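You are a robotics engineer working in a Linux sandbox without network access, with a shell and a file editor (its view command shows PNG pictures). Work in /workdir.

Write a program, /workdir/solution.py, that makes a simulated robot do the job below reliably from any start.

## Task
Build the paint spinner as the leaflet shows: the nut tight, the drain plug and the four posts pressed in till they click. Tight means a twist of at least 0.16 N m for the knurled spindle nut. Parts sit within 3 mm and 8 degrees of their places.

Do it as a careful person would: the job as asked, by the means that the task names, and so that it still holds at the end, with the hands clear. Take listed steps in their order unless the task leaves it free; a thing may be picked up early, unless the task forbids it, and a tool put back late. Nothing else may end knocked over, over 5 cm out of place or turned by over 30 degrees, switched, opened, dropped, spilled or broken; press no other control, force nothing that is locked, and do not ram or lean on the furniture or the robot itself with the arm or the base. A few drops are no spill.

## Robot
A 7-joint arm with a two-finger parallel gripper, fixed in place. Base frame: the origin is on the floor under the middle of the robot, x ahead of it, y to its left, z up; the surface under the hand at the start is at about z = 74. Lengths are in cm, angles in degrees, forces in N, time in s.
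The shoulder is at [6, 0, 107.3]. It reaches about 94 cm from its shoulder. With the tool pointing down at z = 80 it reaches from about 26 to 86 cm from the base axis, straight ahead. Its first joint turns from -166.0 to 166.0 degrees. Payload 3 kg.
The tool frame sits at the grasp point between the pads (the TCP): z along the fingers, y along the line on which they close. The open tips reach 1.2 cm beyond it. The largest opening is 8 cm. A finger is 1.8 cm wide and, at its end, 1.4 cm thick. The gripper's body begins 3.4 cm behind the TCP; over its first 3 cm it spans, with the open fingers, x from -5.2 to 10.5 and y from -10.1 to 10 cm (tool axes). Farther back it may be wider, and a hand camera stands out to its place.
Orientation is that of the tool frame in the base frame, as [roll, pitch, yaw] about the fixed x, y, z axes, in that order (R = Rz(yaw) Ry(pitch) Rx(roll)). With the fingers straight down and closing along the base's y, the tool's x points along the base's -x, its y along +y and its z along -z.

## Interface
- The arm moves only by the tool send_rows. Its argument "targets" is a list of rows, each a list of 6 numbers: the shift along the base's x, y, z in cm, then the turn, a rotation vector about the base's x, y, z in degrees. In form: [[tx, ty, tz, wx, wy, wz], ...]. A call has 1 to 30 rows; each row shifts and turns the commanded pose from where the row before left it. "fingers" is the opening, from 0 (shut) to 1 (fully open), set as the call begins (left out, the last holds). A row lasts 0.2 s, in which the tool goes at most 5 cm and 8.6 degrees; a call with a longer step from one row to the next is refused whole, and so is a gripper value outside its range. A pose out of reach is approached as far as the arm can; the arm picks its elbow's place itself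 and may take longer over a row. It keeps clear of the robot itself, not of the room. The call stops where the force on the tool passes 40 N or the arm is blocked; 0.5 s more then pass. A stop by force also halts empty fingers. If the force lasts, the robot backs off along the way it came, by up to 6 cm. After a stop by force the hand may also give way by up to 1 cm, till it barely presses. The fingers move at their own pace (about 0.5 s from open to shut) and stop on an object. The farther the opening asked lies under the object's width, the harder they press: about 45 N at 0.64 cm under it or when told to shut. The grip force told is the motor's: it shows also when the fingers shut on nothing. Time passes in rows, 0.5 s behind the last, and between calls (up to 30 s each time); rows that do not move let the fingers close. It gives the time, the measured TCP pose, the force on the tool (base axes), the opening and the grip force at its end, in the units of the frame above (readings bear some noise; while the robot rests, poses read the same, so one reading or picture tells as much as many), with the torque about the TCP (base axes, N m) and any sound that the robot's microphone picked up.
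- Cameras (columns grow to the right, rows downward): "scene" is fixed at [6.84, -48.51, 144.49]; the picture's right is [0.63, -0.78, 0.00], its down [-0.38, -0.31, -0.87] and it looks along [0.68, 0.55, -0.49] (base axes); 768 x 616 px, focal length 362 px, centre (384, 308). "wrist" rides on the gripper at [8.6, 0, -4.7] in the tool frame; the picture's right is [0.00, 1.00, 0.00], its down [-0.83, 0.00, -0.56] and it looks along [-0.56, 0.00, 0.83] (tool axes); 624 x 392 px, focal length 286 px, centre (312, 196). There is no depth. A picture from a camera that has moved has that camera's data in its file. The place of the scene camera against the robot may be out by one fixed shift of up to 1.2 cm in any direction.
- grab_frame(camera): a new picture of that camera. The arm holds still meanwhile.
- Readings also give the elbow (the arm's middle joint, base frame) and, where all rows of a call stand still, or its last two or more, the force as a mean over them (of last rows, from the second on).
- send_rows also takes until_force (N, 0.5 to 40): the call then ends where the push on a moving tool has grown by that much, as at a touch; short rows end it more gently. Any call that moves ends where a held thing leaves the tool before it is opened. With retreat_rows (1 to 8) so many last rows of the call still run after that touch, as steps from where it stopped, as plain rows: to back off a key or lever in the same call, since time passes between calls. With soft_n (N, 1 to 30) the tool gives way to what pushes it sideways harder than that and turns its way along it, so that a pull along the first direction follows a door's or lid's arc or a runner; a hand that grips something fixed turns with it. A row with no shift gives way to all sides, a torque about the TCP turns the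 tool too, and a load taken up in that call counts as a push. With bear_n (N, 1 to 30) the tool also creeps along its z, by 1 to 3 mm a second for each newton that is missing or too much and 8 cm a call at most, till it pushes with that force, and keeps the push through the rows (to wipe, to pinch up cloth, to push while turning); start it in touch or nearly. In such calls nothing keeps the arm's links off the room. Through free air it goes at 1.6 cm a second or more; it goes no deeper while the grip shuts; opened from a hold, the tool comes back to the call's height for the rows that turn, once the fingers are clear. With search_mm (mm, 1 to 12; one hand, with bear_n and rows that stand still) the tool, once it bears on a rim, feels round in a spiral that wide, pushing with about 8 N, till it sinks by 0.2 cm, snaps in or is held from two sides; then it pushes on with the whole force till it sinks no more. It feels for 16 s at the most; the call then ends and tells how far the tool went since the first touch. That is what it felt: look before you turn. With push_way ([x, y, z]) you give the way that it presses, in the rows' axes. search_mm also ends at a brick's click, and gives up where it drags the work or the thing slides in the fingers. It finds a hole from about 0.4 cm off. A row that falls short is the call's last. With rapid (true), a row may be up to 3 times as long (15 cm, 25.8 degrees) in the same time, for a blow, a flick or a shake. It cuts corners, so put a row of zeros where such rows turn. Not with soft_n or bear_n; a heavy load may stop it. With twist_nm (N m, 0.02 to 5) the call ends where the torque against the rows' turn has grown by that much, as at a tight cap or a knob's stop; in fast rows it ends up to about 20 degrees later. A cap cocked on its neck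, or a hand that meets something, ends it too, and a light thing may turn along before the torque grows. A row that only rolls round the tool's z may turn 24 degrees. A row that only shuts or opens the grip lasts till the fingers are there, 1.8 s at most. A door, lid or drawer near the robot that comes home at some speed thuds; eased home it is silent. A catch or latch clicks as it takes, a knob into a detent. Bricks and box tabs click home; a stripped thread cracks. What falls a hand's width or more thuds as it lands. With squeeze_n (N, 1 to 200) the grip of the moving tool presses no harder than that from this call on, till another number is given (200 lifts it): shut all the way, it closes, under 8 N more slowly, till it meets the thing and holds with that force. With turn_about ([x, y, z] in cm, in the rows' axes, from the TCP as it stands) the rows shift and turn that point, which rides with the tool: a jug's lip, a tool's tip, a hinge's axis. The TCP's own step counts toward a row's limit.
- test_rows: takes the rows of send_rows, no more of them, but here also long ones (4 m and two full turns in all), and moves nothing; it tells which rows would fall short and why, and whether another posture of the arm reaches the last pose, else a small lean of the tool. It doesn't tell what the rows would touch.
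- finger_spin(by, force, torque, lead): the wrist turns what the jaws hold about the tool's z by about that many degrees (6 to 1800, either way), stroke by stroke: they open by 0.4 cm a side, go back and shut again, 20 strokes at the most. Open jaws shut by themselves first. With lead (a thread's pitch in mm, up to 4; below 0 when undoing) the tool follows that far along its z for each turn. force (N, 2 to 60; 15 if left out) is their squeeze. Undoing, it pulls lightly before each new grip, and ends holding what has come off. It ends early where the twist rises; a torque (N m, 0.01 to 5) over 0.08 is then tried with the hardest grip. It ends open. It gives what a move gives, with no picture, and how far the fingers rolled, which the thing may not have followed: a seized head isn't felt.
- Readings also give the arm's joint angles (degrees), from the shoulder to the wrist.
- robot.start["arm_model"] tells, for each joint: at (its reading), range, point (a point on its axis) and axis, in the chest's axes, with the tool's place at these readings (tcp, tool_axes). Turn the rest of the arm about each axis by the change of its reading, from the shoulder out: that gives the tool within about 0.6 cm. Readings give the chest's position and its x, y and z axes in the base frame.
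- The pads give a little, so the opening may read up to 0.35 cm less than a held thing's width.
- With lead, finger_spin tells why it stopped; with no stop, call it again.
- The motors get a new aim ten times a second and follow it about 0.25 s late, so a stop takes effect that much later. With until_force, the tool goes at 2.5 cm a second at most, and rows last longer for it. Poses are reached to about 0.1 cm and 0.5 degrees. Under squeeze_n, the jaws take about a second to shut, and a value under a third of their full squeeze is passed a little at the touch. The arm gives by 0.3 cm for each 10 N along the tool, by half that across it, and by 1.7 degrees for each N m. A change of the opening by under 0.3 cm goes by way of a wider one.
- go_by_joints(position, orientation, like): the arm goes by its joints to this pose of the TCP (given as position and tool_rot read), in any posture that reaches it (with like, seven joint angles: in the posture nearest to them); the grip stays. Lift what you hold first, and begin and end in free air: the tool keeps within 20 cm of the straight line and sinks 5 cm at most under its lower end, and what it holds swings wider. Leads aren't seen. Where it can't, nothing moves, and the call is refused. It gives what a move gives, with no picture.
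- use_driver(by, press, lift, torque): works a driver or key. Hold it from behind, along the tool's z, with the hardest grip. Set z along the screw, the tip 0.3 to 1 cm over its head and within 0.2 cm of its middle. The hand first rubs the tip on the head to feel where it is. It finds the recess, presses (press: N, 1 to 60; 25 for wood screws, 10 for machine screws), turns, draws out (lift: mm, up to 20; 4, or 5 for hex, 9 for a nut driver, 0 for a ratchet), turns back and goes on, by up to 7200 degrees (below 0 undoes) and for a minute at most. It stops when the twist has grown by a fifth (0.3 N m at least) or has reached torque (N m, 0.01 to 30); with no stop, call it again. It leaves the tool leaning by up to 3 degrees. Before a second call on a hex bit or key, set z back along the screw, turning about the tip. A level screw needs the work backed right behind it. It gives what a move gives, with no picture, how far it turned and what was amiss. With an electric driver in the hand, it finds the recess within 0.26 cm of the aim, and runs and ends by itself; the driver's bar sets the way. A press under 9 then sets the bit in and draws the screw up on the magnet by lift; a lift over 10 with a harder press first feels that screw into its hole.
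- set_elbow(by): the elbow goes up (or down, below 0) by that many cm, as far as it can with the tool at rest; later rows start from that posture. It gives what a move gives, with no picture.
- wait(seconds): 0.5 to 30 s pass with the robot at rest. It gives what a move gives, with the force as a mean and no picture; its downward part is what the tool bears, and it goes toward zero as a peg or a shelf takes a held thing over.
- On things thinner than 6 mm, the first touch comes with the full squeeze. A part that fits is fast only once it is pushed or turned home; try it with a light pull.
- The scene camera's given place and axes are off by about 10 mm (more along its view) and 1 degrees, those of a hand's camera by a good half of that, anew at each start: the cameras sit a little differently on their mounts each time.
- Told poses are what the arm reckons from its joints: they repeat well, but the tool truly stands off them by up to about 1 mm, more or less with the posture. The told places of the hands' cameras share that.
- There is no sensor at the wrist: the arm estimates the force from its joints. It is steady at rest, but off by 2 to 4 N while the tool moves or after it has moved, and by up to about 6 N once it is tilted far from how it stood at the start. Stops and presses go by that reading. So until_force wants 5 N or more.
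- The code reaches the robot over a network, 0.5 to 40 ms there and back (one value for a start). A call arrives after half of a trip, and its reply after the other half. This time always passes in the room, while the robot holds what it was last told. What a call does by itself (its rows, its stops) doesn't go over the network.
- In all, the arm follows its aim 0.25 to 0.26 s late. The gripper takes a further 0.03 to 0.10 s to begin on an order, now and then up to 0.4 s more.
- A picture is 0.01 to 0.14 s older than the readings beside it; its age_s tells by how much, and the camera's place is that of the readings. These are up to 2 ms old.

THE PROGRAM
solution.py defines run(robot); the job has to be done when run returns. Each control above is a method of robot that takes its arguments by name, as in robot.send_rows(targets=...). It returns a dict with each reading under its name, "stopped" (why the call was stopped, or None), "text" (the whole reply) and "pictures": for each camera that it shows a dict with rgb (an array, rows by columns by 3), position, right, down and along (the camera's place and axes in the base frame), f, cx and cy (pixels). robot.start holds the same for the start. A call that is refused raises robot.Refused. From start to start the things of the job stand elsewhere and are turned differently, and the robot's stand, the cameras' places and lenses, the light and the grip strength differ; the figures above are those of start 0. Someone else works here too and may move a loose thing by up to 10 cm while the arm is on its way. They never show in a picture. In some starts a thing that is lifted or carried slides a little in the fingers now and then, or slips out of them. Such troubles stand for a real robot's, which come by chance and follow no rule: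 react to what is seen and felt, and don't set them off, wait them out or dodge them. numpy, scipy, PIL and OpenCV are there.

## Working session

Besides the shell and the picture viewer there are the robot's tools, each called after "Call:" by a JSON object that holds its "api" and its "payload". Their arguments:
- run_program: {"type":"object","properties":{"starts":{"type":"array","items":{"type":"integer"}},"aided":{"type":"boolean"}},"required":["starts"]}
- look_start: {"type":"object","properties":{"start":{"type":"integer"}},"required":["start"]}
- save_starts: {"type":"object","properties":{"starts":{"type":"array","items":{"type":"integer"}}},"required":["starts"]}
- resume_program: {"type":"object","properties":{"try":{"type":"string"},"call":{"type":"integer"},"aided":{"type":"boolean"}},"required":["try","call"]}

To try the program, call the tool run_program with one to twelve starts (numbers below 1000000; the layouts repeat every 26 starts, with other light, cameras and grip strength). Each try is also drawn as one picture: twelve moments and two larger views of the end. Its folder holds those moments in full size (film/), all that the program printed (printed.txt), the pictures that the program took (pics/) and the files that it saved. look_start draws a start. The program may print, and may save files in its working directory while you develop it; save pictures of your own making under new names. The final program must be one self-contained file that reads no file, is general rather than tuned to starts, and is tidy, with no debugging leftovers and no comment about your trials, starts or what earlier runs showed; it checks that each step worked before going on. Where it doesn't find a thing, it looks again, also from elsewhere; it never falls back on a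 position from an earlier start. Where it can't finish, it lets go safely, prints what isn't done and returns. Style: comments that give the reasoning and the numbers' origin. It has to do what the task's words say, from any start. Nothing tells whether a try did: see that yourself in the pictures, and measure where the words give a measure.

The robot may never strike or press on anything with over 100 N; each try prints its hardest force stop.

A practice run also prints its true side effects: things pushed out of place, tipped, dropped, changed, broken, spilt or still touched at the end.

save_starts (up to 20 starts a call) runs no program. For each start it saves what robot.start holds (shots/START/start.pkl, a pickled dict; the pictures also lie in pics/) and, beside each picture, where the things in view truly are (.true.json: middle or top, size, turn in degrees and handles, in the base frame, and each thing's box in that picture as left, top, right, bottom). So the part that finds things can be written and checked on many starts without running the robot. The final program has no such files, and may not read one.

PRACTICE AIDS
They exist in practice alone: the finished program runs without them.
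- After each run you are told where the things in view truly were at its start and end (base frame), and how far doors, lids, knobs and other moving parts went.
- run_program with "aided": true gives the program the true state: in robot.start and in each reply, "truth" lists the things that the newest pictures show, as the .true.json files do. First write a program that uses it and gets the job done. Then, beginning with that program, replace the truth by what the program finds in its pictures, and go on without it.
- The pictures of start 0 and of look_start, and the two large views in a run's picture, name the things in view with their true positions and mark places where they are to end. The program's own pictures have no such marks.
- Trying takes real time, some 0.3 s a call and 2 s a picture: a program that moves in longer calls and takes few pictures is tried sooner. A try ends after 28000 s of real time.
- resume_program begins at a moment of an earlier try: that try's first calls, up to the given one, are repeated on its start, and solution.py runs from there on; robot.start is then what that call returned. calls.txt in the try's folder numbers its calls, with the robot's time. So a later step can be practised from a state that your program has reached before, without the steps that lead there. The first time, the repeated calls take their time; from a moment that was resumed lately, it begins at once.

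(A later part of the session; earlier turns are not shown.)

```bash
cd /workdir && cat src/g_plan.py src/f_motion.py
```

```text
# ---------------------------------------------------------------- room for the hand

# Boxes as (low corner, high corner), measured in pictures of the robot. Those of the hand are in
# the tool's frame and mirrored in y; a finger's y counts from its pad.
FINGER = np.array([[(-0.9, 0, -1), (0.9, 1.45, TIP)], [(-1.05, 0.3, -2), (1.05, 2.1, -0.8)],
                   [(-1.15, 0.9, -3.5), (1.15, 2.7, -1.8)]])
HAND = np.array([[(-2, -10.2, -6), (2, 10.2, -3.45)], [(-2.8, -10.3, -12), (2.8, 10.3, -6)],
                 [(-5.3, -1.8, -9), (0, 1.8, -4.9)], [(0, -0.7, -11), (9, 0.7, -6.5)],
                 [(-4, -9.6, -16.5), (4, 9.6, -11.8)], [(-4.5, -4.5, -21), (4.5, 4.5, -11.5)]])
CAMERA = np.array([[(-1.5, -1.5, -3.5), (1.5, 1.5, 0)]])
WRIST = np.array([[(-5, -5.7, -8), (9, 5.7, 5.2)]])
FOREARM_BOXES = np.array([[(-5.5, -13, -24), (5.5, -4, 5.5)], [(-6, -6, -40), (6, 6, -12)]])
TIGHTEST, AMPLE = 0.1, 0.7  # room that will just do, and room that leaves no doubt


def box_gap(boxes, points, rounding=0.0):
    """The least distance of the points from the boxes, whose edges are rounded with that radius."""
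    points = np.ascontiguousarray(points.T)
    beyond = np.maximum(boxes[:, 0, :, None] - points, points - boxes[:, 1, :, None]) + rounding
    return np.sqrt(np.sum(np.maximum(beyond, 0) ** 2, 1).min(initial=np.inf)) - rounding


def box_bottom(boxes, frame):
    """The height of the boxes' lowest corner."""
    return frame.p[2] + (boxes * frame.R[2]).min(1).sum(-1).min()


class Obstacles:
    """Things as points. Each counts as solid down to the table, so a free pose is free above too."""

    def __init__(self, things, lens):
        self.lens, layers = lens, [np.zeros((0, 3))]
        for thing in things:
            skin = thing.pose.out(thing.shape.skin)
            layers += [skin - Z * drop for drop in np.arange(0, 1 if thing.kind == "leaflet" else 15, 2)]
        points = np.vstack(layers)
        points = points[points[:, 2] > TABLE + 0.1]
        # One point in each small cell will do; the highest, since the hand comes from above.
        points = points[np.argsort(-points[:, 2])]
        self.points = points[np.unique(np.round(points / [0.15, 0.15, 1.5]), axis=0, return_index=True)[1]]
        self.tree = cKDTree(self.points)

    @functools.lru_cache(maxsize=1)
    def beside(self, tool):
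        """The least gap round all but the fingers, and the points near those, in the tool's frame.

        Gaps count for less the less exactly that part of the robot is known.
        """
        near = self.points[self.tree.query_ball_point(tool.out(-Z * 8), 17)]
        camera, arm, gaps = tool @ MOUNT @ self.lens.offset, posture(tool), []
        for boxes, rounding, frame, points, doubt in (
                (HAND, 0.5, tool, near, 1.5), (CAMERA, 0, camera, near, 1.5),
                (WRIST, 3, arm.wrist, self.points, 3), (FOREARM_BOXES, 3, arm.forearm, self.points, 3)):
            bottom = box_bottom(boxes, frame)
            gap = box_gap(boxes, frame.into(points[points[:, 2] > bottom - 1.5 * doubt]), rounding)
            gaps.append(min(bottom - TABLE, gap) / doubt)
        local = tool.into(near[length(near - tool.p) < 9])
        return min(gaps), np.where(Y > 0, abs(local), local)

    def room(self, tool, opening, closed):
        """The least gap round the robot while the fingers go between the two openings."""
        gap, points = self.beside(tool)
        return min(gap, box_gap(FINGER + np.outer([closed, opening], Y) / 2, points))

    def gap(self, shape, pose):
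        return shape.gap(pose.into(self.points)).min(initial=np.inf)

    def covers(self, part):
        """Whether something lies on the part or hangs over it, by more than a fit may be off."""
        overlap = min(part.shape.height / 4, 0.2)
        return any(self.gap(part.shape, part.pose.shifted(Z * lift)) < -overlap for lift in np.arange(0.6, 5, 0.1))

    def cost(self, tool, opening, closed):
        """How awkward the pose is: 0 if easy, endless if it can't be taken."""
        effort = strain(tool)
        room = self.room(tool, opening, closed) if effort < np.inf else 0
        return effort + 5 * max(AMPLE - room, 0) ** 2 if room >= TIGHTEST else np.inf


# ---------------------------------------------------------------- choosing grips

# Where a part is held: its wall's stretch along its axis, a point in that stretch, and how far
# beyond the TCP that point lies. The fingertips have to stay above what the part is set on.
Hold = collections.namedtuple("Hold", "low high point depth")
HOLDS = {
    "bowl": Hold(2, 5, 3.6, 0),
    "plug": Hold(0.5, 2.7, 2.5, 0.35),
    "sleeve": Hold(0, 1.5, 0.75, 0.45),
    "bearing": Hold(0, 1, 0.5, 0.45),
    "shield": Hold(0, 0.8, 0.4, 0.45),
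    "hub": Hold(0, 1.6, 1.2, 0.3),
    "red arm": Hold(0, 0.8, 0.4, 0.85),
    "yellow arm": Hold(0, 0.8, 0.4, 0.85),
    "washer": Hold(0, 0.2, 0.1, 0.75),
    "nut": Hold(0, 1.4, 0.9, 0.45),
    "red post": Hold(0.7, 4.1, 3.3, 0),
    "yellow post": Hold(0.7, 3.3, 2.6, 0),
}
LEANS = (-2.5, 2.5, *range(-60, 61, 5))
PLAY = 0.9  # how much wider than a part the fingers open

# tool is the hand's pose as it takes the part, and grip is that pose in the part's frame.
Plan = collections.namedtuple("Plan", "cost tool grip width opening")
NO_PLAN = Plan(np.inf, None, None, 0, 0)


def alike(kind, pose):
    """The poses in which the part would be just as it is in this one."""
    step = 180 if "arm" in kind else 90 if kind == "hub" else 10
    if step == 10:
        pose = Pose(pose.p, turn(Z * heading(pose.axis)) @ turn(Y * pose.tilt))
    flips = [Pose()] + [SHAPES[kind].flip] * (kind in REVERSIBLE)
    return [pose @ flip @ upright(0 * Z, spin) for flip in flips for spin in range(0, 360, step)]


def pinches(kind, pose):
    """Where and along what the fingers may close on a part in this pose, with a cost for each."""
    middle, (along, across, axis) = pose.out(Z * HOLDS[kind].point), pose.R.T
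    if kind == "bowl":
        return [(middle + BOWL_WALL * across, side * across, 0) for side in (1, -1)]
    ways = [(middle, turn(axis * spin) @ across, 0) for spin in range(0, 90 if kind == "hub" else 1, 10)]
    if SHAPES[kind].height < 1 and abs(across[2]) > 0.15 and abs(along[2]) < 0.25:
        # A plate that lies aslant can also be held by its edges: good enough to lay it down elsewhere.
        lower_edge = middle - Z * min(abs(across[2]), 0.5) * SHAPES[kind].corners[0][:, 1].max()
        ways.append((lower_edge, unit(np.cross(Z, along)), 0.5 + 2 * abs(across[2])))
        if abs(across[2]) > 0.95:
            ways.append((middle + Z * 0.5, axis, 3.5))  # on edge in a slot of the stand, only its top is free
    # An arm that lies face down is best taken at one end, and turned over on the other.
    # Otherwise a hold far from the middle is a last resort, as the arm may droop in it.
    offs = {0: 0, 1: 0.3, 2: 0.6, 3.5: 1.05, 5.5: 5, 7: 6} if "arm" in kind else {0: 0}
    if "arm" in kind and pose.tilt > 160:
        offs[ARM_HOLE] = 2.4
    if "arm" in kind and abs(across[2]) > 0.15:
        del offs[0]  # a pad that came to lie on the square hole would just fit it, and stick
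    return [(point + off * along, way, cost + offs[abs(off)] + 4 * abs(way[2]))
            for off in sorted({side * off for off in offs for side in (1, -1)})
            for point, way, cost in ways if abs(way[2]) < 0.25]


def grips(part, cover):
    """Yields a plan, its surroundings not yet weighed, for each way in which the part can be held."""
    hold, thin, floor = HOLDS[part.kind], is_flat_washer(part), max(part.lowest, TABLE)
    for pose in alike(part.kind, part.pose):
        if part.kind in REVERSIBLE and pose.tilt > 100:
            continue
        wall = np.outer(np.linspace(hold.low, hold.high, 12) - hold.point, pose.axis)
        for point, across, cost in pinches(part.kind, pose):
            down = unit(across * across[2] - Z)
            plumb = np.c_[np.cross(across, down), across, down]
            width = 0.35 if part.kind == "bowl" else np.ptp(pose.out(part.shape.corners[0]) @ across)
            # The pads have to cover the part's wall, and by more where its weight has leverage.
            margin = cover * (0.1 if thin else 0.25 + 0.016 * length((point - part.centre) * LEVEL))
            for lean, aside in itertools.product(LEANS, (0,) if part.shape.ball > 4 else (0, 0.5, -0.5)):
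                R = plumb @ turn(Y * lean)
                tool = Pose(point - R @ [aside, 0, hold.depth], R)
                tips = TIP * -R[2, 2] + 0.9 * abs(R[2, 0]) + (width / 2 + 2) * abs(R[2, 1])
                tool.p[2] = max(tool.p[2], floor + tips + (0.02 if thin else 0.18))
                x, _, z = tool.into(point + wall).T
                if np.min([0.9 - abs(x), TIP - z, z + 1], 0).max() > margin:
                    # Two middling leans, where it is taken and where it is set upright, beat one large one.
                    leans = np.array([abs(lean), np.degrees(np.arccos(np.clip(-tool.axis @ pose.axis, -1, 1)))]) / 80
                    yield Plan(cost + leans.sum() + 2 * leans @ leans + 2 * abs(aside),
                               tool.shifted(Z * 0.2 * thin), pose.inverse() @ tool, width, width)


def best_target(grip, width, targets, obstacles, limit=np.inf):
    """Of the targets, each a cost and a pose of the part, the cheapest for this grip under the limit."""
    options = []
    for cost, pose in targets:
        tool = pose @ grip
        if tool.axis[2] < 0.1:
            # The wrist's roll costs a little, which keeps the camera on the robot's side.
            options.append((cost + abs(wrap(heading(tool.R[:, 1]) - 90 - bearing_of(tool.p))) / 600, tool, pose))
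    best = np.inf, None
    for cost, tool, pose in sorted(options, key=first):
        if cost >= min(limit, best[0]):
            break
        best = min(best, (cost + obstacles.cost(tool, width + PLAY, width), pose), key=first)
    return best


def plan(part, targets_for, obstacles, cover=1):
    """The best grip in which the part can be both taken and brought to one of that grip's targets."""
    best, endings = NO_PLAN, {}
    if obstacles.covers(part):
        return best
    for cost, tool, grip, width, _ in sorted(grips(part, cover), key=first):
        if cost >= best.cost:
            break
        key = tuple(np.round(np.r_[grip.p, grip.R.ravel()], 2))
        if cost + endings.get(key, 0) >= best.cost:
            continue
        taking, opening = min((extra + obstacles.cost(tool, width + play, width), width + play)
                              for play, extra in ((2 * PLAY, 0), (PLAY, 0.2), (PLAY / 2, 1)))
        if key not in endings and cost + taking < best.cost:
            endings[key] = best_target(grip, width, targets_for(grip), obstacles, best.cost - cost)[0]
        best = min(best, Plan(cost + taking + endings.get(key, np.inf), tool, grip, width, opening), key=first)
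    return best


def resting(kind, spot, grip):
    """Targets on the table: upright, or as nearly so as the hand can come in this grip.

    A pin let go aslant would topple and roll (a post from 7 degrees on, the plug from 19), so it is
    either stood up or laid down. The shield, or an arm held by its end, may be stood on edge,
    halfway to being turned over.
    """
    targets, hinge = [], unit(np.cross(grip.axis, -Z) + 1e-6 * Y)
    at_end = abs(grip.p[0]) > ARM_HOLE
    pivot = -X * ARM_END * np.sign(grip.p[0]) * at_end
    if kind in PEGS:
        tilts = (0, 90, 105, 120) + (4, 8, 12) * (kind == "plug")
    else:
        tilts = range(0, 90, 10) if at_end else (*range(0, 190, 10), 95)
    for tilt in tilts:
        R = turn(hinge * tilt)
        part = Thing(kind).put((pivot - R @ pivot) * LEVEL, R)
        if at_end or not part.is_on_edge or kind == "shield" and 90 <= tilt <= 100:
            cost = (tilt > 0) + tilt / 15
            targets += [(cost, upright(spot - Z * part.lowest, yaw) @ part.pose) for yaw in range(0, 360, 20)]
    return targets


# ---------------------------------------------------------------- the arm

# From the arm model: the shoulder, the two links, and the wrist's place behind and beside the TCP.
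SHOULDER = np.array([6.0, 0.0, 107.3])
UPPER_ARM, UPPER_ARM_BEND, FOREARM, FOREARM_BEND = 32.66, 14.6, 39.28, 12.1
WRIST_BACK, WRIST_SIDE = 20.7, 8.8
# Its joints' ranges, less a margin, and less the stretched elbow and twisted wrist where rows go astray.
JOINT_RANGES = np.array([(-160, -97, -160, 33, -110, -24, -198), (160, 97, 160, 168, 110, 170, 108)])
EASY_RANGE = 80  # how far from the shoulder the fingers still come straight down on the table
WRIST_GIVE = 1.7  # degrees for each N m
FINGERS_DOWN = np.diag([-1.0, 1.0, -1.0])
FULL_OPENING = 8.0
STILL = [0.0] * 6
SQUEEZE = 27  # ample for the heaviest part, and within any gripper's strength
TIP = 1.17  # how far the fingertips reach beyond the TCP, as felt on the table


def hand_turn(yaw, lean=0.0):
    """Fingers down, the camera looking toward yaw, the tips then swung that way by lean."""
    return turn(Z * yaw) @ turn(-Y * lean) @ FINGERS_DOWN


def bearing_of(point):
    return heading(np.asarray(point)[:2] - SHOULDER[:2])


def range_of(point):
    return length(np.asarray(point)[..., :2] - SHOULDER[:2])


def around(bearing, distance, z):
    return np.r_[SHOULDER[:2], z] + toward(bearing) * distance


Posture = collections.namedtuple("Posture", "joints wrist forearm")


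@functools.lru_cache(maxsize=4)
def posture(tool):
    """The arm with its elbow up: its joint angles (the fourth 0 beyond reach) and two links' frames."""
    knuckle = tool.p - WRIST_BACK * tool.axis - SHOULDER
    outward = swing(-Z, tool.axis) @ toward(heading(knuckle))
    angles = np.radians(np.arange(-100, 101, 2))
    side = np.outer(np.cos(angles), outward) + np.outer(np.sin(angles), np.cross(tool.axis, outward))
    wrist = knuckle - WRIST_SIDE * side
    span = length(wrist)
    rise = np.arcsin(wrist[:, 2] / span)
    corner = [np.arccos(np.clip((a * a + span ** 2 - b * b) / (2 * a * span), -1, 1))
              for a, b in ((UPPER_ARM, FOREARM), (FOREARM, UPPER_ARM))]
    upper = rise + corner[0] + np.radians(UPPER_ARM_BEND)
    lower = rise - corner[1] - np.radians(FOREARM_BEND)
    level = unit(wrist * LEVEL)
    forearm = level * np.cos(lower)[:, None] + np.outer(np.sin(lower), Z)
    # The sixth joint's axis has to be square to the forearm.
    hinge = np.cross(tool.axis, side)
    k = np.argmin(abs(np.sum(hinge * forearm, 1)) + 0.03 * abs(angles))
    across = np.cross(level[k], Z)
    joints = np.degrees([
        np.arctan2(level[k, 1], level[k, 0]), np.pi / 2 - upper[k], 0,
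        (upper[k] - lower[k]) * (span[k] < UPPER_ARM + FOREARM - 0.25),
        np.arctan2(np.cross(across, hinge[k]) @ forearm[k], across @ hinge[k]),
        np.arctan2(forearm[k] @ side[k], forearm[k] @ tool.axis),
        np.arctan2(side[k] @ tool.R[:, 1], -side[k] @ tool.R[:, 0])])
    joints[6] = wrap(joints[6] + 45) - 45
    frames = [np.c_[np.cross(hinge[k], z), hinge[k], z] for z in (tool.axis, forearm[k])]
    return Posture(joints, *(Pose(SHOULDER + wrist[k], R) for R in frames))


def strain(tool):
    """0 for a pose in easy reach, growing toward the joints' ends, and endless beyond them."""
    j = posture(tool).joints
    spare = np.r_[j - JOINT_RANGES[0], JOINT_RANGES[1] - j]
    return np.inf if spare.min() < 0 else np.sum(np.maximum(1 - spare / 20, 0))


def to_polar(tool, joints):
    """Bearing, range, height, lean (2) and roll: the values in which ways are drawn straight.

    That keeps a way within reach, and the roll on the side to which the last joint is turned.
    """
    bearing = bearing_of(tool.p)
    local = turn(-Z * bearing) @ tool.R
    lean = swing(-Z, local[:, 2])
    roll = heading(-(lean.T @ local)[:, 0])
    return np.r_[bearing, range_of(tool.p), tool.p[2], turn_of(lean)[:2], wrap(roll + joints[6]) - joints[6]]


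def from_polar(v):
    return Pose(around(*v[:3]), turn(Z * v[0]) @ turn([v[3], v[4], 0]) @ hand_turn(v[5]))


def sweep(a, b, step):
    """The poses of a way round the robot, whose ends are given in polar values, no more than a row apart."""
    d = b - a
    distance = length(np.array([np.radians(d[0]) * max(a[1], b[1]), d[1], d[2]]))
    n = int(max(distance / step, (abs(d[0] + d[5]) + length(d[3:5])) / 7.5)) + 1
    return [from_polar(a + d * (k + 1) / n) for k in range(n)]


def rows_between(a, b, step=4.9):
    """Equal rows from one pose to another, just within a row's limits of 5 cm and 8.6 degrees."""
    change = np.r_[b.p - a.p, turn_of(b.R @ a.R.T)]
    n = int(max(length(change[:3]) / step, length(change[3:]) / 8.5)) + 1
    return [(change / n).tolist()] * n


def viewpoint(point, yaw, lean, distance):
    """The tool pose that has the point in the middle of the picture, at that distance."""
    R = hand_turn(yaw, lean)
    return Pose(point - R @ MOUNT.out(Z * distance), R)


class Setback(Exception):
    """A step has not worked, and may be tried again."""


class Arm:
    """The robot's controls, with the latest readings and the pose that was last commanded."""

    def __init__(self, robot):
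        self.robot, self.lens = robot, Lens()
        self.clicked, self.pins_home = False, 0  # by ear: a pin snaps as it goes home, and pops as it comes loose
        self.note(robot.start)
        self.aim = self.pose

    def note(self, reply):
        self.reply = reply
        self.pose = Pose(reply["position"],
                         Rotation.from_euler("xyz", reply["tool_rot"], degrees=True).as_matrix())
        self.joints, self.opening = reply["joint angles"], reply["grip_width"]
        self.stopped = reply["stopped"] or ""
        heard = str(reply.get("heard", ""))
        self.clicked |= "snap" in heard
        self.pins_home += heard.count("snap") - heard.count("pop")

    def send(self, rows, goal, **options):
        """Runs the rows that lead to the goal; tells whether the tool got there."""
        for k in range(0, len(rows), 30):
            self.note(self.robot.send_rows(targets=rows[k:k + 30], **options))
            if self.stopped:
                break
        arrived = not self.stopped and self.near(goal, 0.8, 2.5)
        self.aim = goal if arrived else self.pose
        return arrived

    def near(self, goal, distance, angle):
        return length(goal.p - self.pose.p) < distance and length(turn_of(goal.R @ self.pose.R.T)) < angle

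    def follow(self, poses, step=4.9, **options):
        rows = [row for a, b in zip([self.aim] + poses, poses) for row in rows_between(a, b, step)]
        return self.send(rows, poses[-1], **options)

    def settle(self, goal, within=(0.06, 0.06, 0.12)):
        """Makes up for what the joints' friction leaves short of a nearby goal.

        Each move scatters by about 0.035 cm of itself, so only a part of the error is taken off.
        """
        for _ in range(5):
            if np.any(abs(goal.p - self.pose.p) > within):
                self.send([[*map(float, 0.6 * (goal.p - self.pose.p)), 0.0, 0.0, 0.0]], goal)
        self.aim = goal

    def feel(self, goal, step, force=6):
        """Goes to the goal unless it meets something; 6 N is just over the force's error."""
        return self.follow([goal], step, until_force=force)

    def approach(self, goal, step):
        """Feels along a way that ought to be free. The force's error can feign a touch, so it tries twice."""
        return self.feel(goal, step) or self.feel(goal, step, 9)

    def press(self, force, search):
        """Bears down, and feels round for a way in if the part sits on a rim."""
        self.send([STILL] * 3, self.aim, bear_n=force, search_mm=search, push_way=[0, 0, -1])
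        self.aim = self.pose

    def square_up(self, limit):
        """Rows let the elbow drift sideways, which would end at a joint's limit: bring it back up.

        By the arm model, the hand swings out by 10 cm in a step of 60 degrees, but by just 1 cm in one of 20.
        """
        if abs(self.joints[2]) < limit:
            return
        goal, angles = posture(self.aim).joints, Rotation.from_matrix(self.aim.R).as_euler("xyz", degrees=True)
        for _ in range(int(max(abs(goal - self.joints)) / 20) + 1):
            change = goal - self.joints
            like = self.joints + change * 20 / max(*abs(change), 20)
            with contextlib.suppress(self.robot.Refused):
                self.note(self.robot.go_by_joints(position=self.aim.p.tolist(), orientation=angles.tolist(),
                                                  like=like.tolist()))

    def spin(self, angle, torque, lead):
        self.note(self.robot.finger_spin(by=angle, force=SQUEEZE, torque=torque, lead=lead))
        self.aim = self.pose

    def open(self, width):
        self.send([STILL] * 2, self.aim, fingers=float(min(width / FULL_OPENING, 1)))

    def shut(self):
        """Softly at first, so that a part lines itself up with the pads."""
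        for squeeze in (6, SQUEEZE):
            self.send([STILL] * 6, self.aim, fingers=0.0, squeeze_n=squeeze)

    def look(self):
        return View(self.robot.grab_frame(camera="wrist")["pictures"]["wrist"], self.lens, self.opening)
```

```bash
cd /workdir && awk '$1>=540 && $1<=760' runs/081_start431/out.txt | cut -c1-260 | head -70; head -c 2500 runs/081_start431/io.txt | head -5 | cut -c1-300; grep -n "finger_spin" runs/081_start431/io.txt | head -8 | cut -c1-600
```

```text
 553     sits support 0.93 washer [74.   22.95 87.27] tilt 0
 553   sits washer [74.06 22.99 87.3 ] tilt 0 | foot [74.06 22.99]
 553 mount nut 0
 553   pick nut cost 0.0 lean 0/0 play 1.8 at [50.24  9.32 75.35]
 556     confirm support 0.82 nut [50.21  9.3  74.7 ] tilt 0
 571   ~ send_rows [74.08, 23.08, 90.66] F [0.5, 1.3, -0.4] w 2.64   stopped in row 6: the force on the tool changed by as much as was asked; the commanded pose now lies on the row's line, as far along as the tool got
 572   ~ send_rows [74.07, 23.07, 90.7] F [-0.1, 1.2, 1.1] w 2.64   stopped in row 2: the force on the tool changed by as much as was asked; the commanded pose now lies on the row's line, as far along as the tool got
 573   ~ send_rows [74.04, 23.06, 90.65] F [0.4, 0.8, 0.2] w 2.64   stopped in row 4: the force on the tool changed by as much as was asked; the commanded pose now lies on the row's line, as far along as the tool got
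 574   ~ send_rows [74.04, 23.06, 90.66] F [0.1, 1.3, 0.3] w 2.64   stopped in row 2: the force on the tool changed by as much as was asked; the commanded pose now lies on the row's line, as far along as the tool got
 575   ~ send_rows [74.04, 23.06, 90.65] F [-0.4, 1.3, 0.7] w 2.64   stopped in row 4: the force on the tool changed by as much as was asked; the commanded pose now lies on the row's line, as far along as the tool got
 578   ~ send_rows [74.14, 23.11, 90.76] F [-0.7, 0.0, -0.8] w 2.64   stopped in row 4: the force on the tool changed by as much as was asked; the commanded pose now lies on the row's line, as far along as the tool got
 580   ~ send_rows [73.99, 23.01, 90.66] F [0.8, 1.2, 0.4] w 2.64   stopped in row 6: the force on the tool changed by as much as was asked; the commanded pose now lies on the row's line, as far along as the tool got
 584   ~ send_rows [74.5, 22.76, 91.64] F [0.4, 0.1, 6.7] w 0.36   stopped in row 1: the held thing left the tool; the commanded pose is now the measured one
 585   ~ send_rows [74.47, 22.73, 91.33] F [-0.4, 1.2, -0.2] w 0.0   stopped in row 1: the held thing left the tool; the commanded pose is now the measured one
 587   ~ send_rows [74.36, 22.76, 90.11] F [-0.7, 0.3, 0.6] w 0.0   stopped in row 7: the force on the tool changed by as much as was asked; the commanded pose now lies on the row's line, as far along as the tool got
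 588   LOSE check_hold nut [74.36 22.76 89.46] tilt 0
 588 !!! Setback: the nut slipped out of the fingers. 
 595 mount nut 1
 601     LOSE look nut [74.06 22.99 89.  ] tilt 0
 601     sits support 0.09 nut [73.96 23.   88.93] tilt 0
 601   !!! SITS NOT nut [73.96 23.   88.93] tilt 0 | foot [74.06 22.99]
 601   seek nut
 615     inspected nut [74.77 18.31 87.1 ] tilt 0
 615   pick nut cost 1.3 lean 5/5 play 1.8 at [74.77 18.27 87.82]
 619     confirm support 0.80 nut [74.81 18.27 87.1 ] tilt 0
 633   ~ send_rows [74.05, 23.02, 90.39] F [-0.4, -0.2, -0.7] w 2.73   stopped in row 5: the force on the tool changed by as much as was asked; the commanded pose now lies on the row's line, as far along as the tool got
 635   ~ send_rows [73.9, 23.03, 90.27] F [-1.0, 0.5, -0.7] w 2.73   stopped in row 4: the force on the tool changed by as much as was asked; the commanded pose now lies on the row's line, as far along as the tool got
 637   ~ send_rows [74.06, 22.88, 90.37] F [-0.8, -0.3, 0.7] w 2.73   stopped in row 5: the force on the tool changed by as much as was asked; the commanded pose now lies on the row's line, as far along as the tool got
 639   ~ send_rows [74.12, 23.02, 90.37] F [0.0, 0.7, 1.3] w 2.73   stopped in row 5: the force on the tool changed by as much as was asked; the commanded pose now lies on the row's line, as far along as the tool got
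 648     sits support 0.80 nut [74.   22.99 88.32] tilt 0
 648   sits nut [74.06 22.99 89.  ] tilt 0 | foot [74.06 22.99]
 648 tighten
 656   ~ finger_spin [73.98, 23.04, 89.2] F [-0.6, 0.7, -1.0] w 4.17  720.0 
 660   ~ finger_spin [74.05, 23.01, 89.1] F [0.4, 0.5, -1.7] w 4.17  720.0 
 664   ~ finger_spin [73.95, 23.06, 89.2] F [-0.6, -0.4, -2.1] w 4.17  720.0 
 668   ~ finger_spin [73.99, 23.05, 89.14] F [-0.8, 1.1, 0.1] w 4.17  720.0 
 672   twist 0.00
 676   twist 0.00
 680   twist 0.00
 684   twist -0.06
 688   twist -0.16
 692   ~ finger_spin [73.99, 22.96, 89.17] F [-0.1, 0.8, -1.3] w 4.17  720.0 
 696   twist 0.00
 700   twist -0.01
 704   twist -0.05
 708   twist -0.06
 712   twist -0.06
 716   ~ finger_spin [74.01, 22.96, 89.05] F [0.5, 0.2, -1.3] w 4.17  720.0 
 720   twist -0.01
 724   twist -0.03
 728   twist -0.07
 732   twist -0.08
 736   twist -0.05
 736 !!! Setback: the nut does not get tight. 
 744 tighten
 752   ~ finger_spin [74.1, 23.02, 89.34] F [0.0, -0.1, -0.2] w 4.17  720.0 
 758   ~ finger_spin [74.06, 22.98, 89.09] F [-1.1, 0.5, -0.2] w 4.17  720.0 
1 send_r {'targets': ([0.0, 0.0, 0.04, 0.0, 0.0, 0.0], 1)} -> 0.8 [51.68, 1.88, 101.68] [180.0, 0.0, -180.0] F [-0.1, 0.2, 0.0] T [-0.02, 0.07, 0.06] w 8.01 0.0 j [2, -12, 0, 140, 0, 51, 2]  
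2 send_r {'targets': ([-15.49, -26.51, 0.41, -0.0, 0.0, -40.0], 10), 'fingers': 1.0} -> 3.3 [36.16, -24.63, 102.09] [180.0, 0.2, 140.0] F [-1.0, -0.2, 0.5] T [-0.09, 0.0, -0.03] w 8.01 0.2 j [-22, -25, -18, 152, -9, 53, 8]  
3 go_by_ {} -> 4.5 [36.2, -24.59, 102.09] [-179.9, 0.1, 140.0] F [-0.5, 0.4, 0.2] T [-0.02, 0.21, 0.07] w 8.01 0.1 j [-38, -24, -2, 152, -1, 52, 2]  
4 send_r {'targets': ([-12.4, -6.18, 0.16, 0.0, 0.0, -20.0], 5), 'fingers': 1.0} -> 6.0 [23.74, -30.81, 102.24] [179.7, 0.0, 119.9] F [-0.1, 0.8, 1.2] T [-0.16, 0.05, 0.05] w 8.01 0.0 j [-50, -32, -10, 157, -6, 55, 5]  
6 send_r {'targets': ([13.02, 13.02, 0.0, 0.0, 0.0, 30.0], 6), 'fingers': 1.0} -> 7.8 [36.84, -17.72, 102.28] [-179.8, -0.1, 150.3] F [-0.1, 0.4, 0.5] T [-0.19, -0.01, 0.04] w 8.01 0.0 j [-32, -31, 2, 157, 1, 54, -1]  
```

View /workdir/runs/081_start428/film.png

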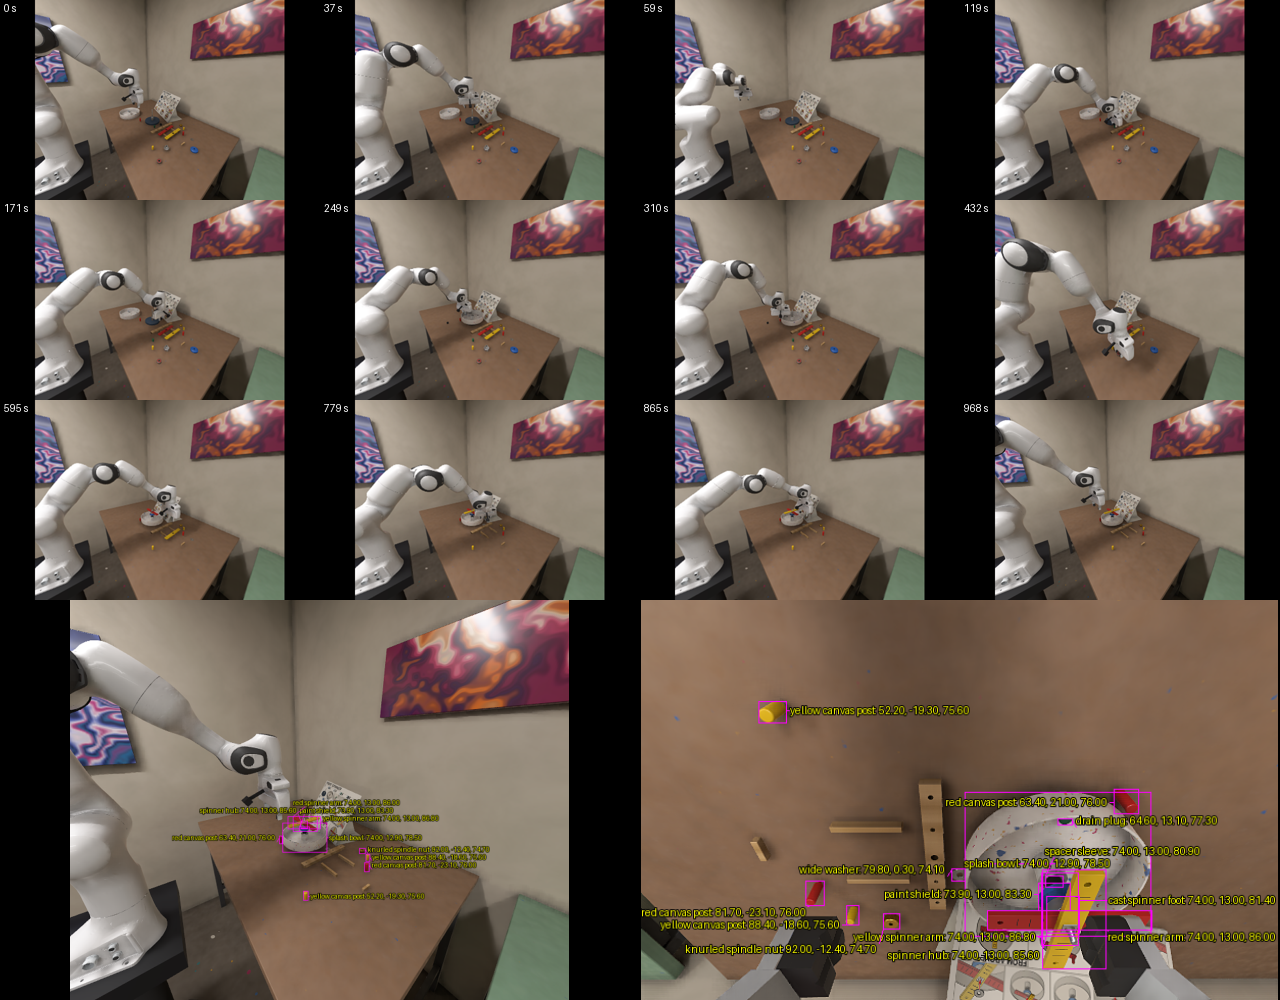

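```bash
cd /workdir && cat src/c_parts.py; sed -n 272,286p src/i_job.py
```

```text
# The parts' sizes were measured in close pictures.
TABLE = 74.0
ARM_HOLE = 8.0      # from an arm's middle to each post's hole
ARM_END = 9.5
ARM_MARKS = (-6, -4.5, -3, 3, 4.5, 6)  # the scale on an arm's upper face; posts click from that side only
DRAIN_HOLE = 9.4    # from the bowl's middle to its drain
BOWL_WALL = 11.85   # from the bowl's middle to that of its wall
BOWL_FLOOR = 0.45
HUB_FLANGE = 1.6
BORE = 0.52
PEGS = {"plug": 0.5, "red post": 0.7, "yellow post": 0.7}
REVERSIBLE = ("sleeve", "bearing", "washer", "nut")  # alike on both faces


def pin(colour, r, height, peg_r, peg):
    return Shape(colour).drum(r, peg, height, 1, bevel=0.04).drum(peg_r, 0, peg, 0.2, 0, 1.5)


def spinner_arm(colour):
    shape = Shape(colour).block((ARM_END, 1.4), 0, 0.8).bore((0.95, 0.95), 0, 0.8, low=1)
    for x in (-ARM_HOLE, ARM_HOLE):
        shape.bore(0.35, 0, 0.8, (x, 0))
    return shape


SHAPES = {
    "foot": Shape(SLATE, GREY).drum(7.95, 0.2, 1.88, 0.3, 1, 0).drum(1.5, 0, 6.0, 0, 0)
                              .drum(0.5, 6.0, 13.4, 0, 0).drum(0.4, 13.4, 14.9, 0, 0.5, bevel=0.05),
    # The two edges of the bowl's rim are easily mistaken for each other, so its tube counts most.
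    "bowl": Shape(GREY).drum(12, 0.4, 5.03, top=0.4).bore(11.67, 0, 5.03, top=0.4, low=0)
                       .drum(11.8, 0, BOWL_FLOOR, 0, 0, 0).drum(2.0, BOWL_FLOOR, 4.03, 0, 0.3)
                       .bore(1.56, 0, 4.03, top=3, low=0),
    "drain": Shape(BLACK).drum(1.0, 0, BOWL_FLOOR, 0, 1, 0).circle(0.6, BOWL_FLOOR, 0.3),
    "plug": pin(GREEN, 0.8, 2.7, 0.53, PEGS["plug"]),
    "sleeve": Shape(BLACK).drum(1.09, 0, 1.5).bore(BORE, 0, 1.5),
    "bearing": Shape(RED, GREY).drum(1.5, 0, 1, 0.3, 0.5).bore(BORE, 0, 1)
                               .circle(1.23, 1).circle(0.8, 1).circle(1.23, 0).circle(0.8, 0),
    "shield": Shape(BLUE).drum(2.7, 0, 0.8).drum(1.8, 0.8, 1.3, 0, 0.5, 0).bore(BORE, 0, 1.3),
    "hub": Shape(GREY, BLACK).drum(1.9, 0, HUB_FLANGE, 0.3).block((0.9, 0.9), HUB_FLANGE, 3.13)
                             .bore(BORE, 0, 3.13),
    "red arm": spinner_arm(RED),
    "yellow arm": spinner_arm(YELLOW),
    "washer": Shape(GREY).drum(1.4, 0, 0.2, 0, 1, 0).bore(0.54, 0, 0.2, low=0),
    "nut": Shape(YELLOW).drum(1.41, 0, 1.4, bevel=0.04).bore(0.4, 0, 1.4),
    "red post": pin(RED, 0.735, 4.1, 0.3, PEGS["red post"]),
    "yellow post": pin(YELLOW, 0.745, 3.3, 0.3, PEGS["yellow post"]),
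    "rack": Shape(WOOD).block((12.9, 1.4), 0, 1.45, low=0.3),
    "rest": Shape(WOOD).block((5, 0.5), 0, 1.4, low=0.3),
    "block": Shape(WOOD).block((2.0, 0.5), 0, 1.2, low=0.3),
    "leaflet": Shape(GREY, KNOWN - 1).block((14.85, 21), 0, 0.3, low=0, wall=0),
}
# The rack is part of one wooden stand; these are its other pieces, in the rack's frame.
STAND = [("rest", upright((-5.5, -9.3, 0), 90)), ("rest", upright((5.5, -9.3, 0), 90)),
         ("block", upright((-1.05, -26.0, 0)))]


class Thing:
    """Something of a known kind at a known pose."""

    def __init__(self, kind, pose=Pose()):
        self.kind, self.shape, self.pose = kind, SHAPES[kind], pose

    @property
    def centre(self):
        return self.pose.out(Z * self.shape.height / 2)

    @property
    def lowest(self):
        return self.pose.out(np.vstack(self.shape.corners))[:, 2].min()

    @property
    def is_level(self):
        return abs(wrap(self.pose.tilt, 180)) < 10

    @property
    def lean(self):
        """How far it is tilted from a lie in which it would stay by itself."""
        return abs(wrap(self.pose.tilt, 180 if self.kind == "washer" else 90))

    @property
    def is_on_edge(self):
        return self.centre[2] - self.lowest > max(2.3, self.shape.height)

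    def put(self, centre, R):
        self.pose = Pose(centre - R[:, 2] * self.shape.height / 2, R)
        return self


def sockets(arm):
    """The poses of the posts in an arm's two holes."""
    return [arm.pose @ Pose((x, 0, arm.shape.height - PEGS["red post"])) for x in (-ARM_HOLE, ARM_HOLE)]


def is_flat_washer(part):
    return part.kind == "washer" and part.is_level



SPINDLE_TOP, SHOULDER_TOP, HUB_TOP, COLLAR_TOP = SHAPES["foot"].height, 13.4, 13.13, 6.0
SEATS = {
    "bowl": Seat(2.0, COLLAR_TOP),
    "sleeve": Seat(6.2, SHOULDER_TOP),
    "bearing": Seat(7.7, SHOULDER_TOP),
    "shield": Seat(8.7, SHOULDER_TOP),
    "hub": Seat(10.0, SHOULDER_TOP),
    "red arm": Seat(11.6, HUB_TOP - 0.5),  # caught aslant, it hangs that much lower
    "yellow arm": Seat(12.4, HUB_TOP),
    "washer": Seat(13.2, SPINDLE_TOP - 0.6),  # held so lightly that it tips that far on the top
    "nut": Seat(14.3, SPINDLE_TOP),  # where the thread begins
}
SEATED = (0.3, 0.3, 0.2, 0, 0, 10)  # the spread for fitting a part on the spindle
# These need more support: a grey ring's empty seat is grey and round too, and an arm may hang aslant.
```

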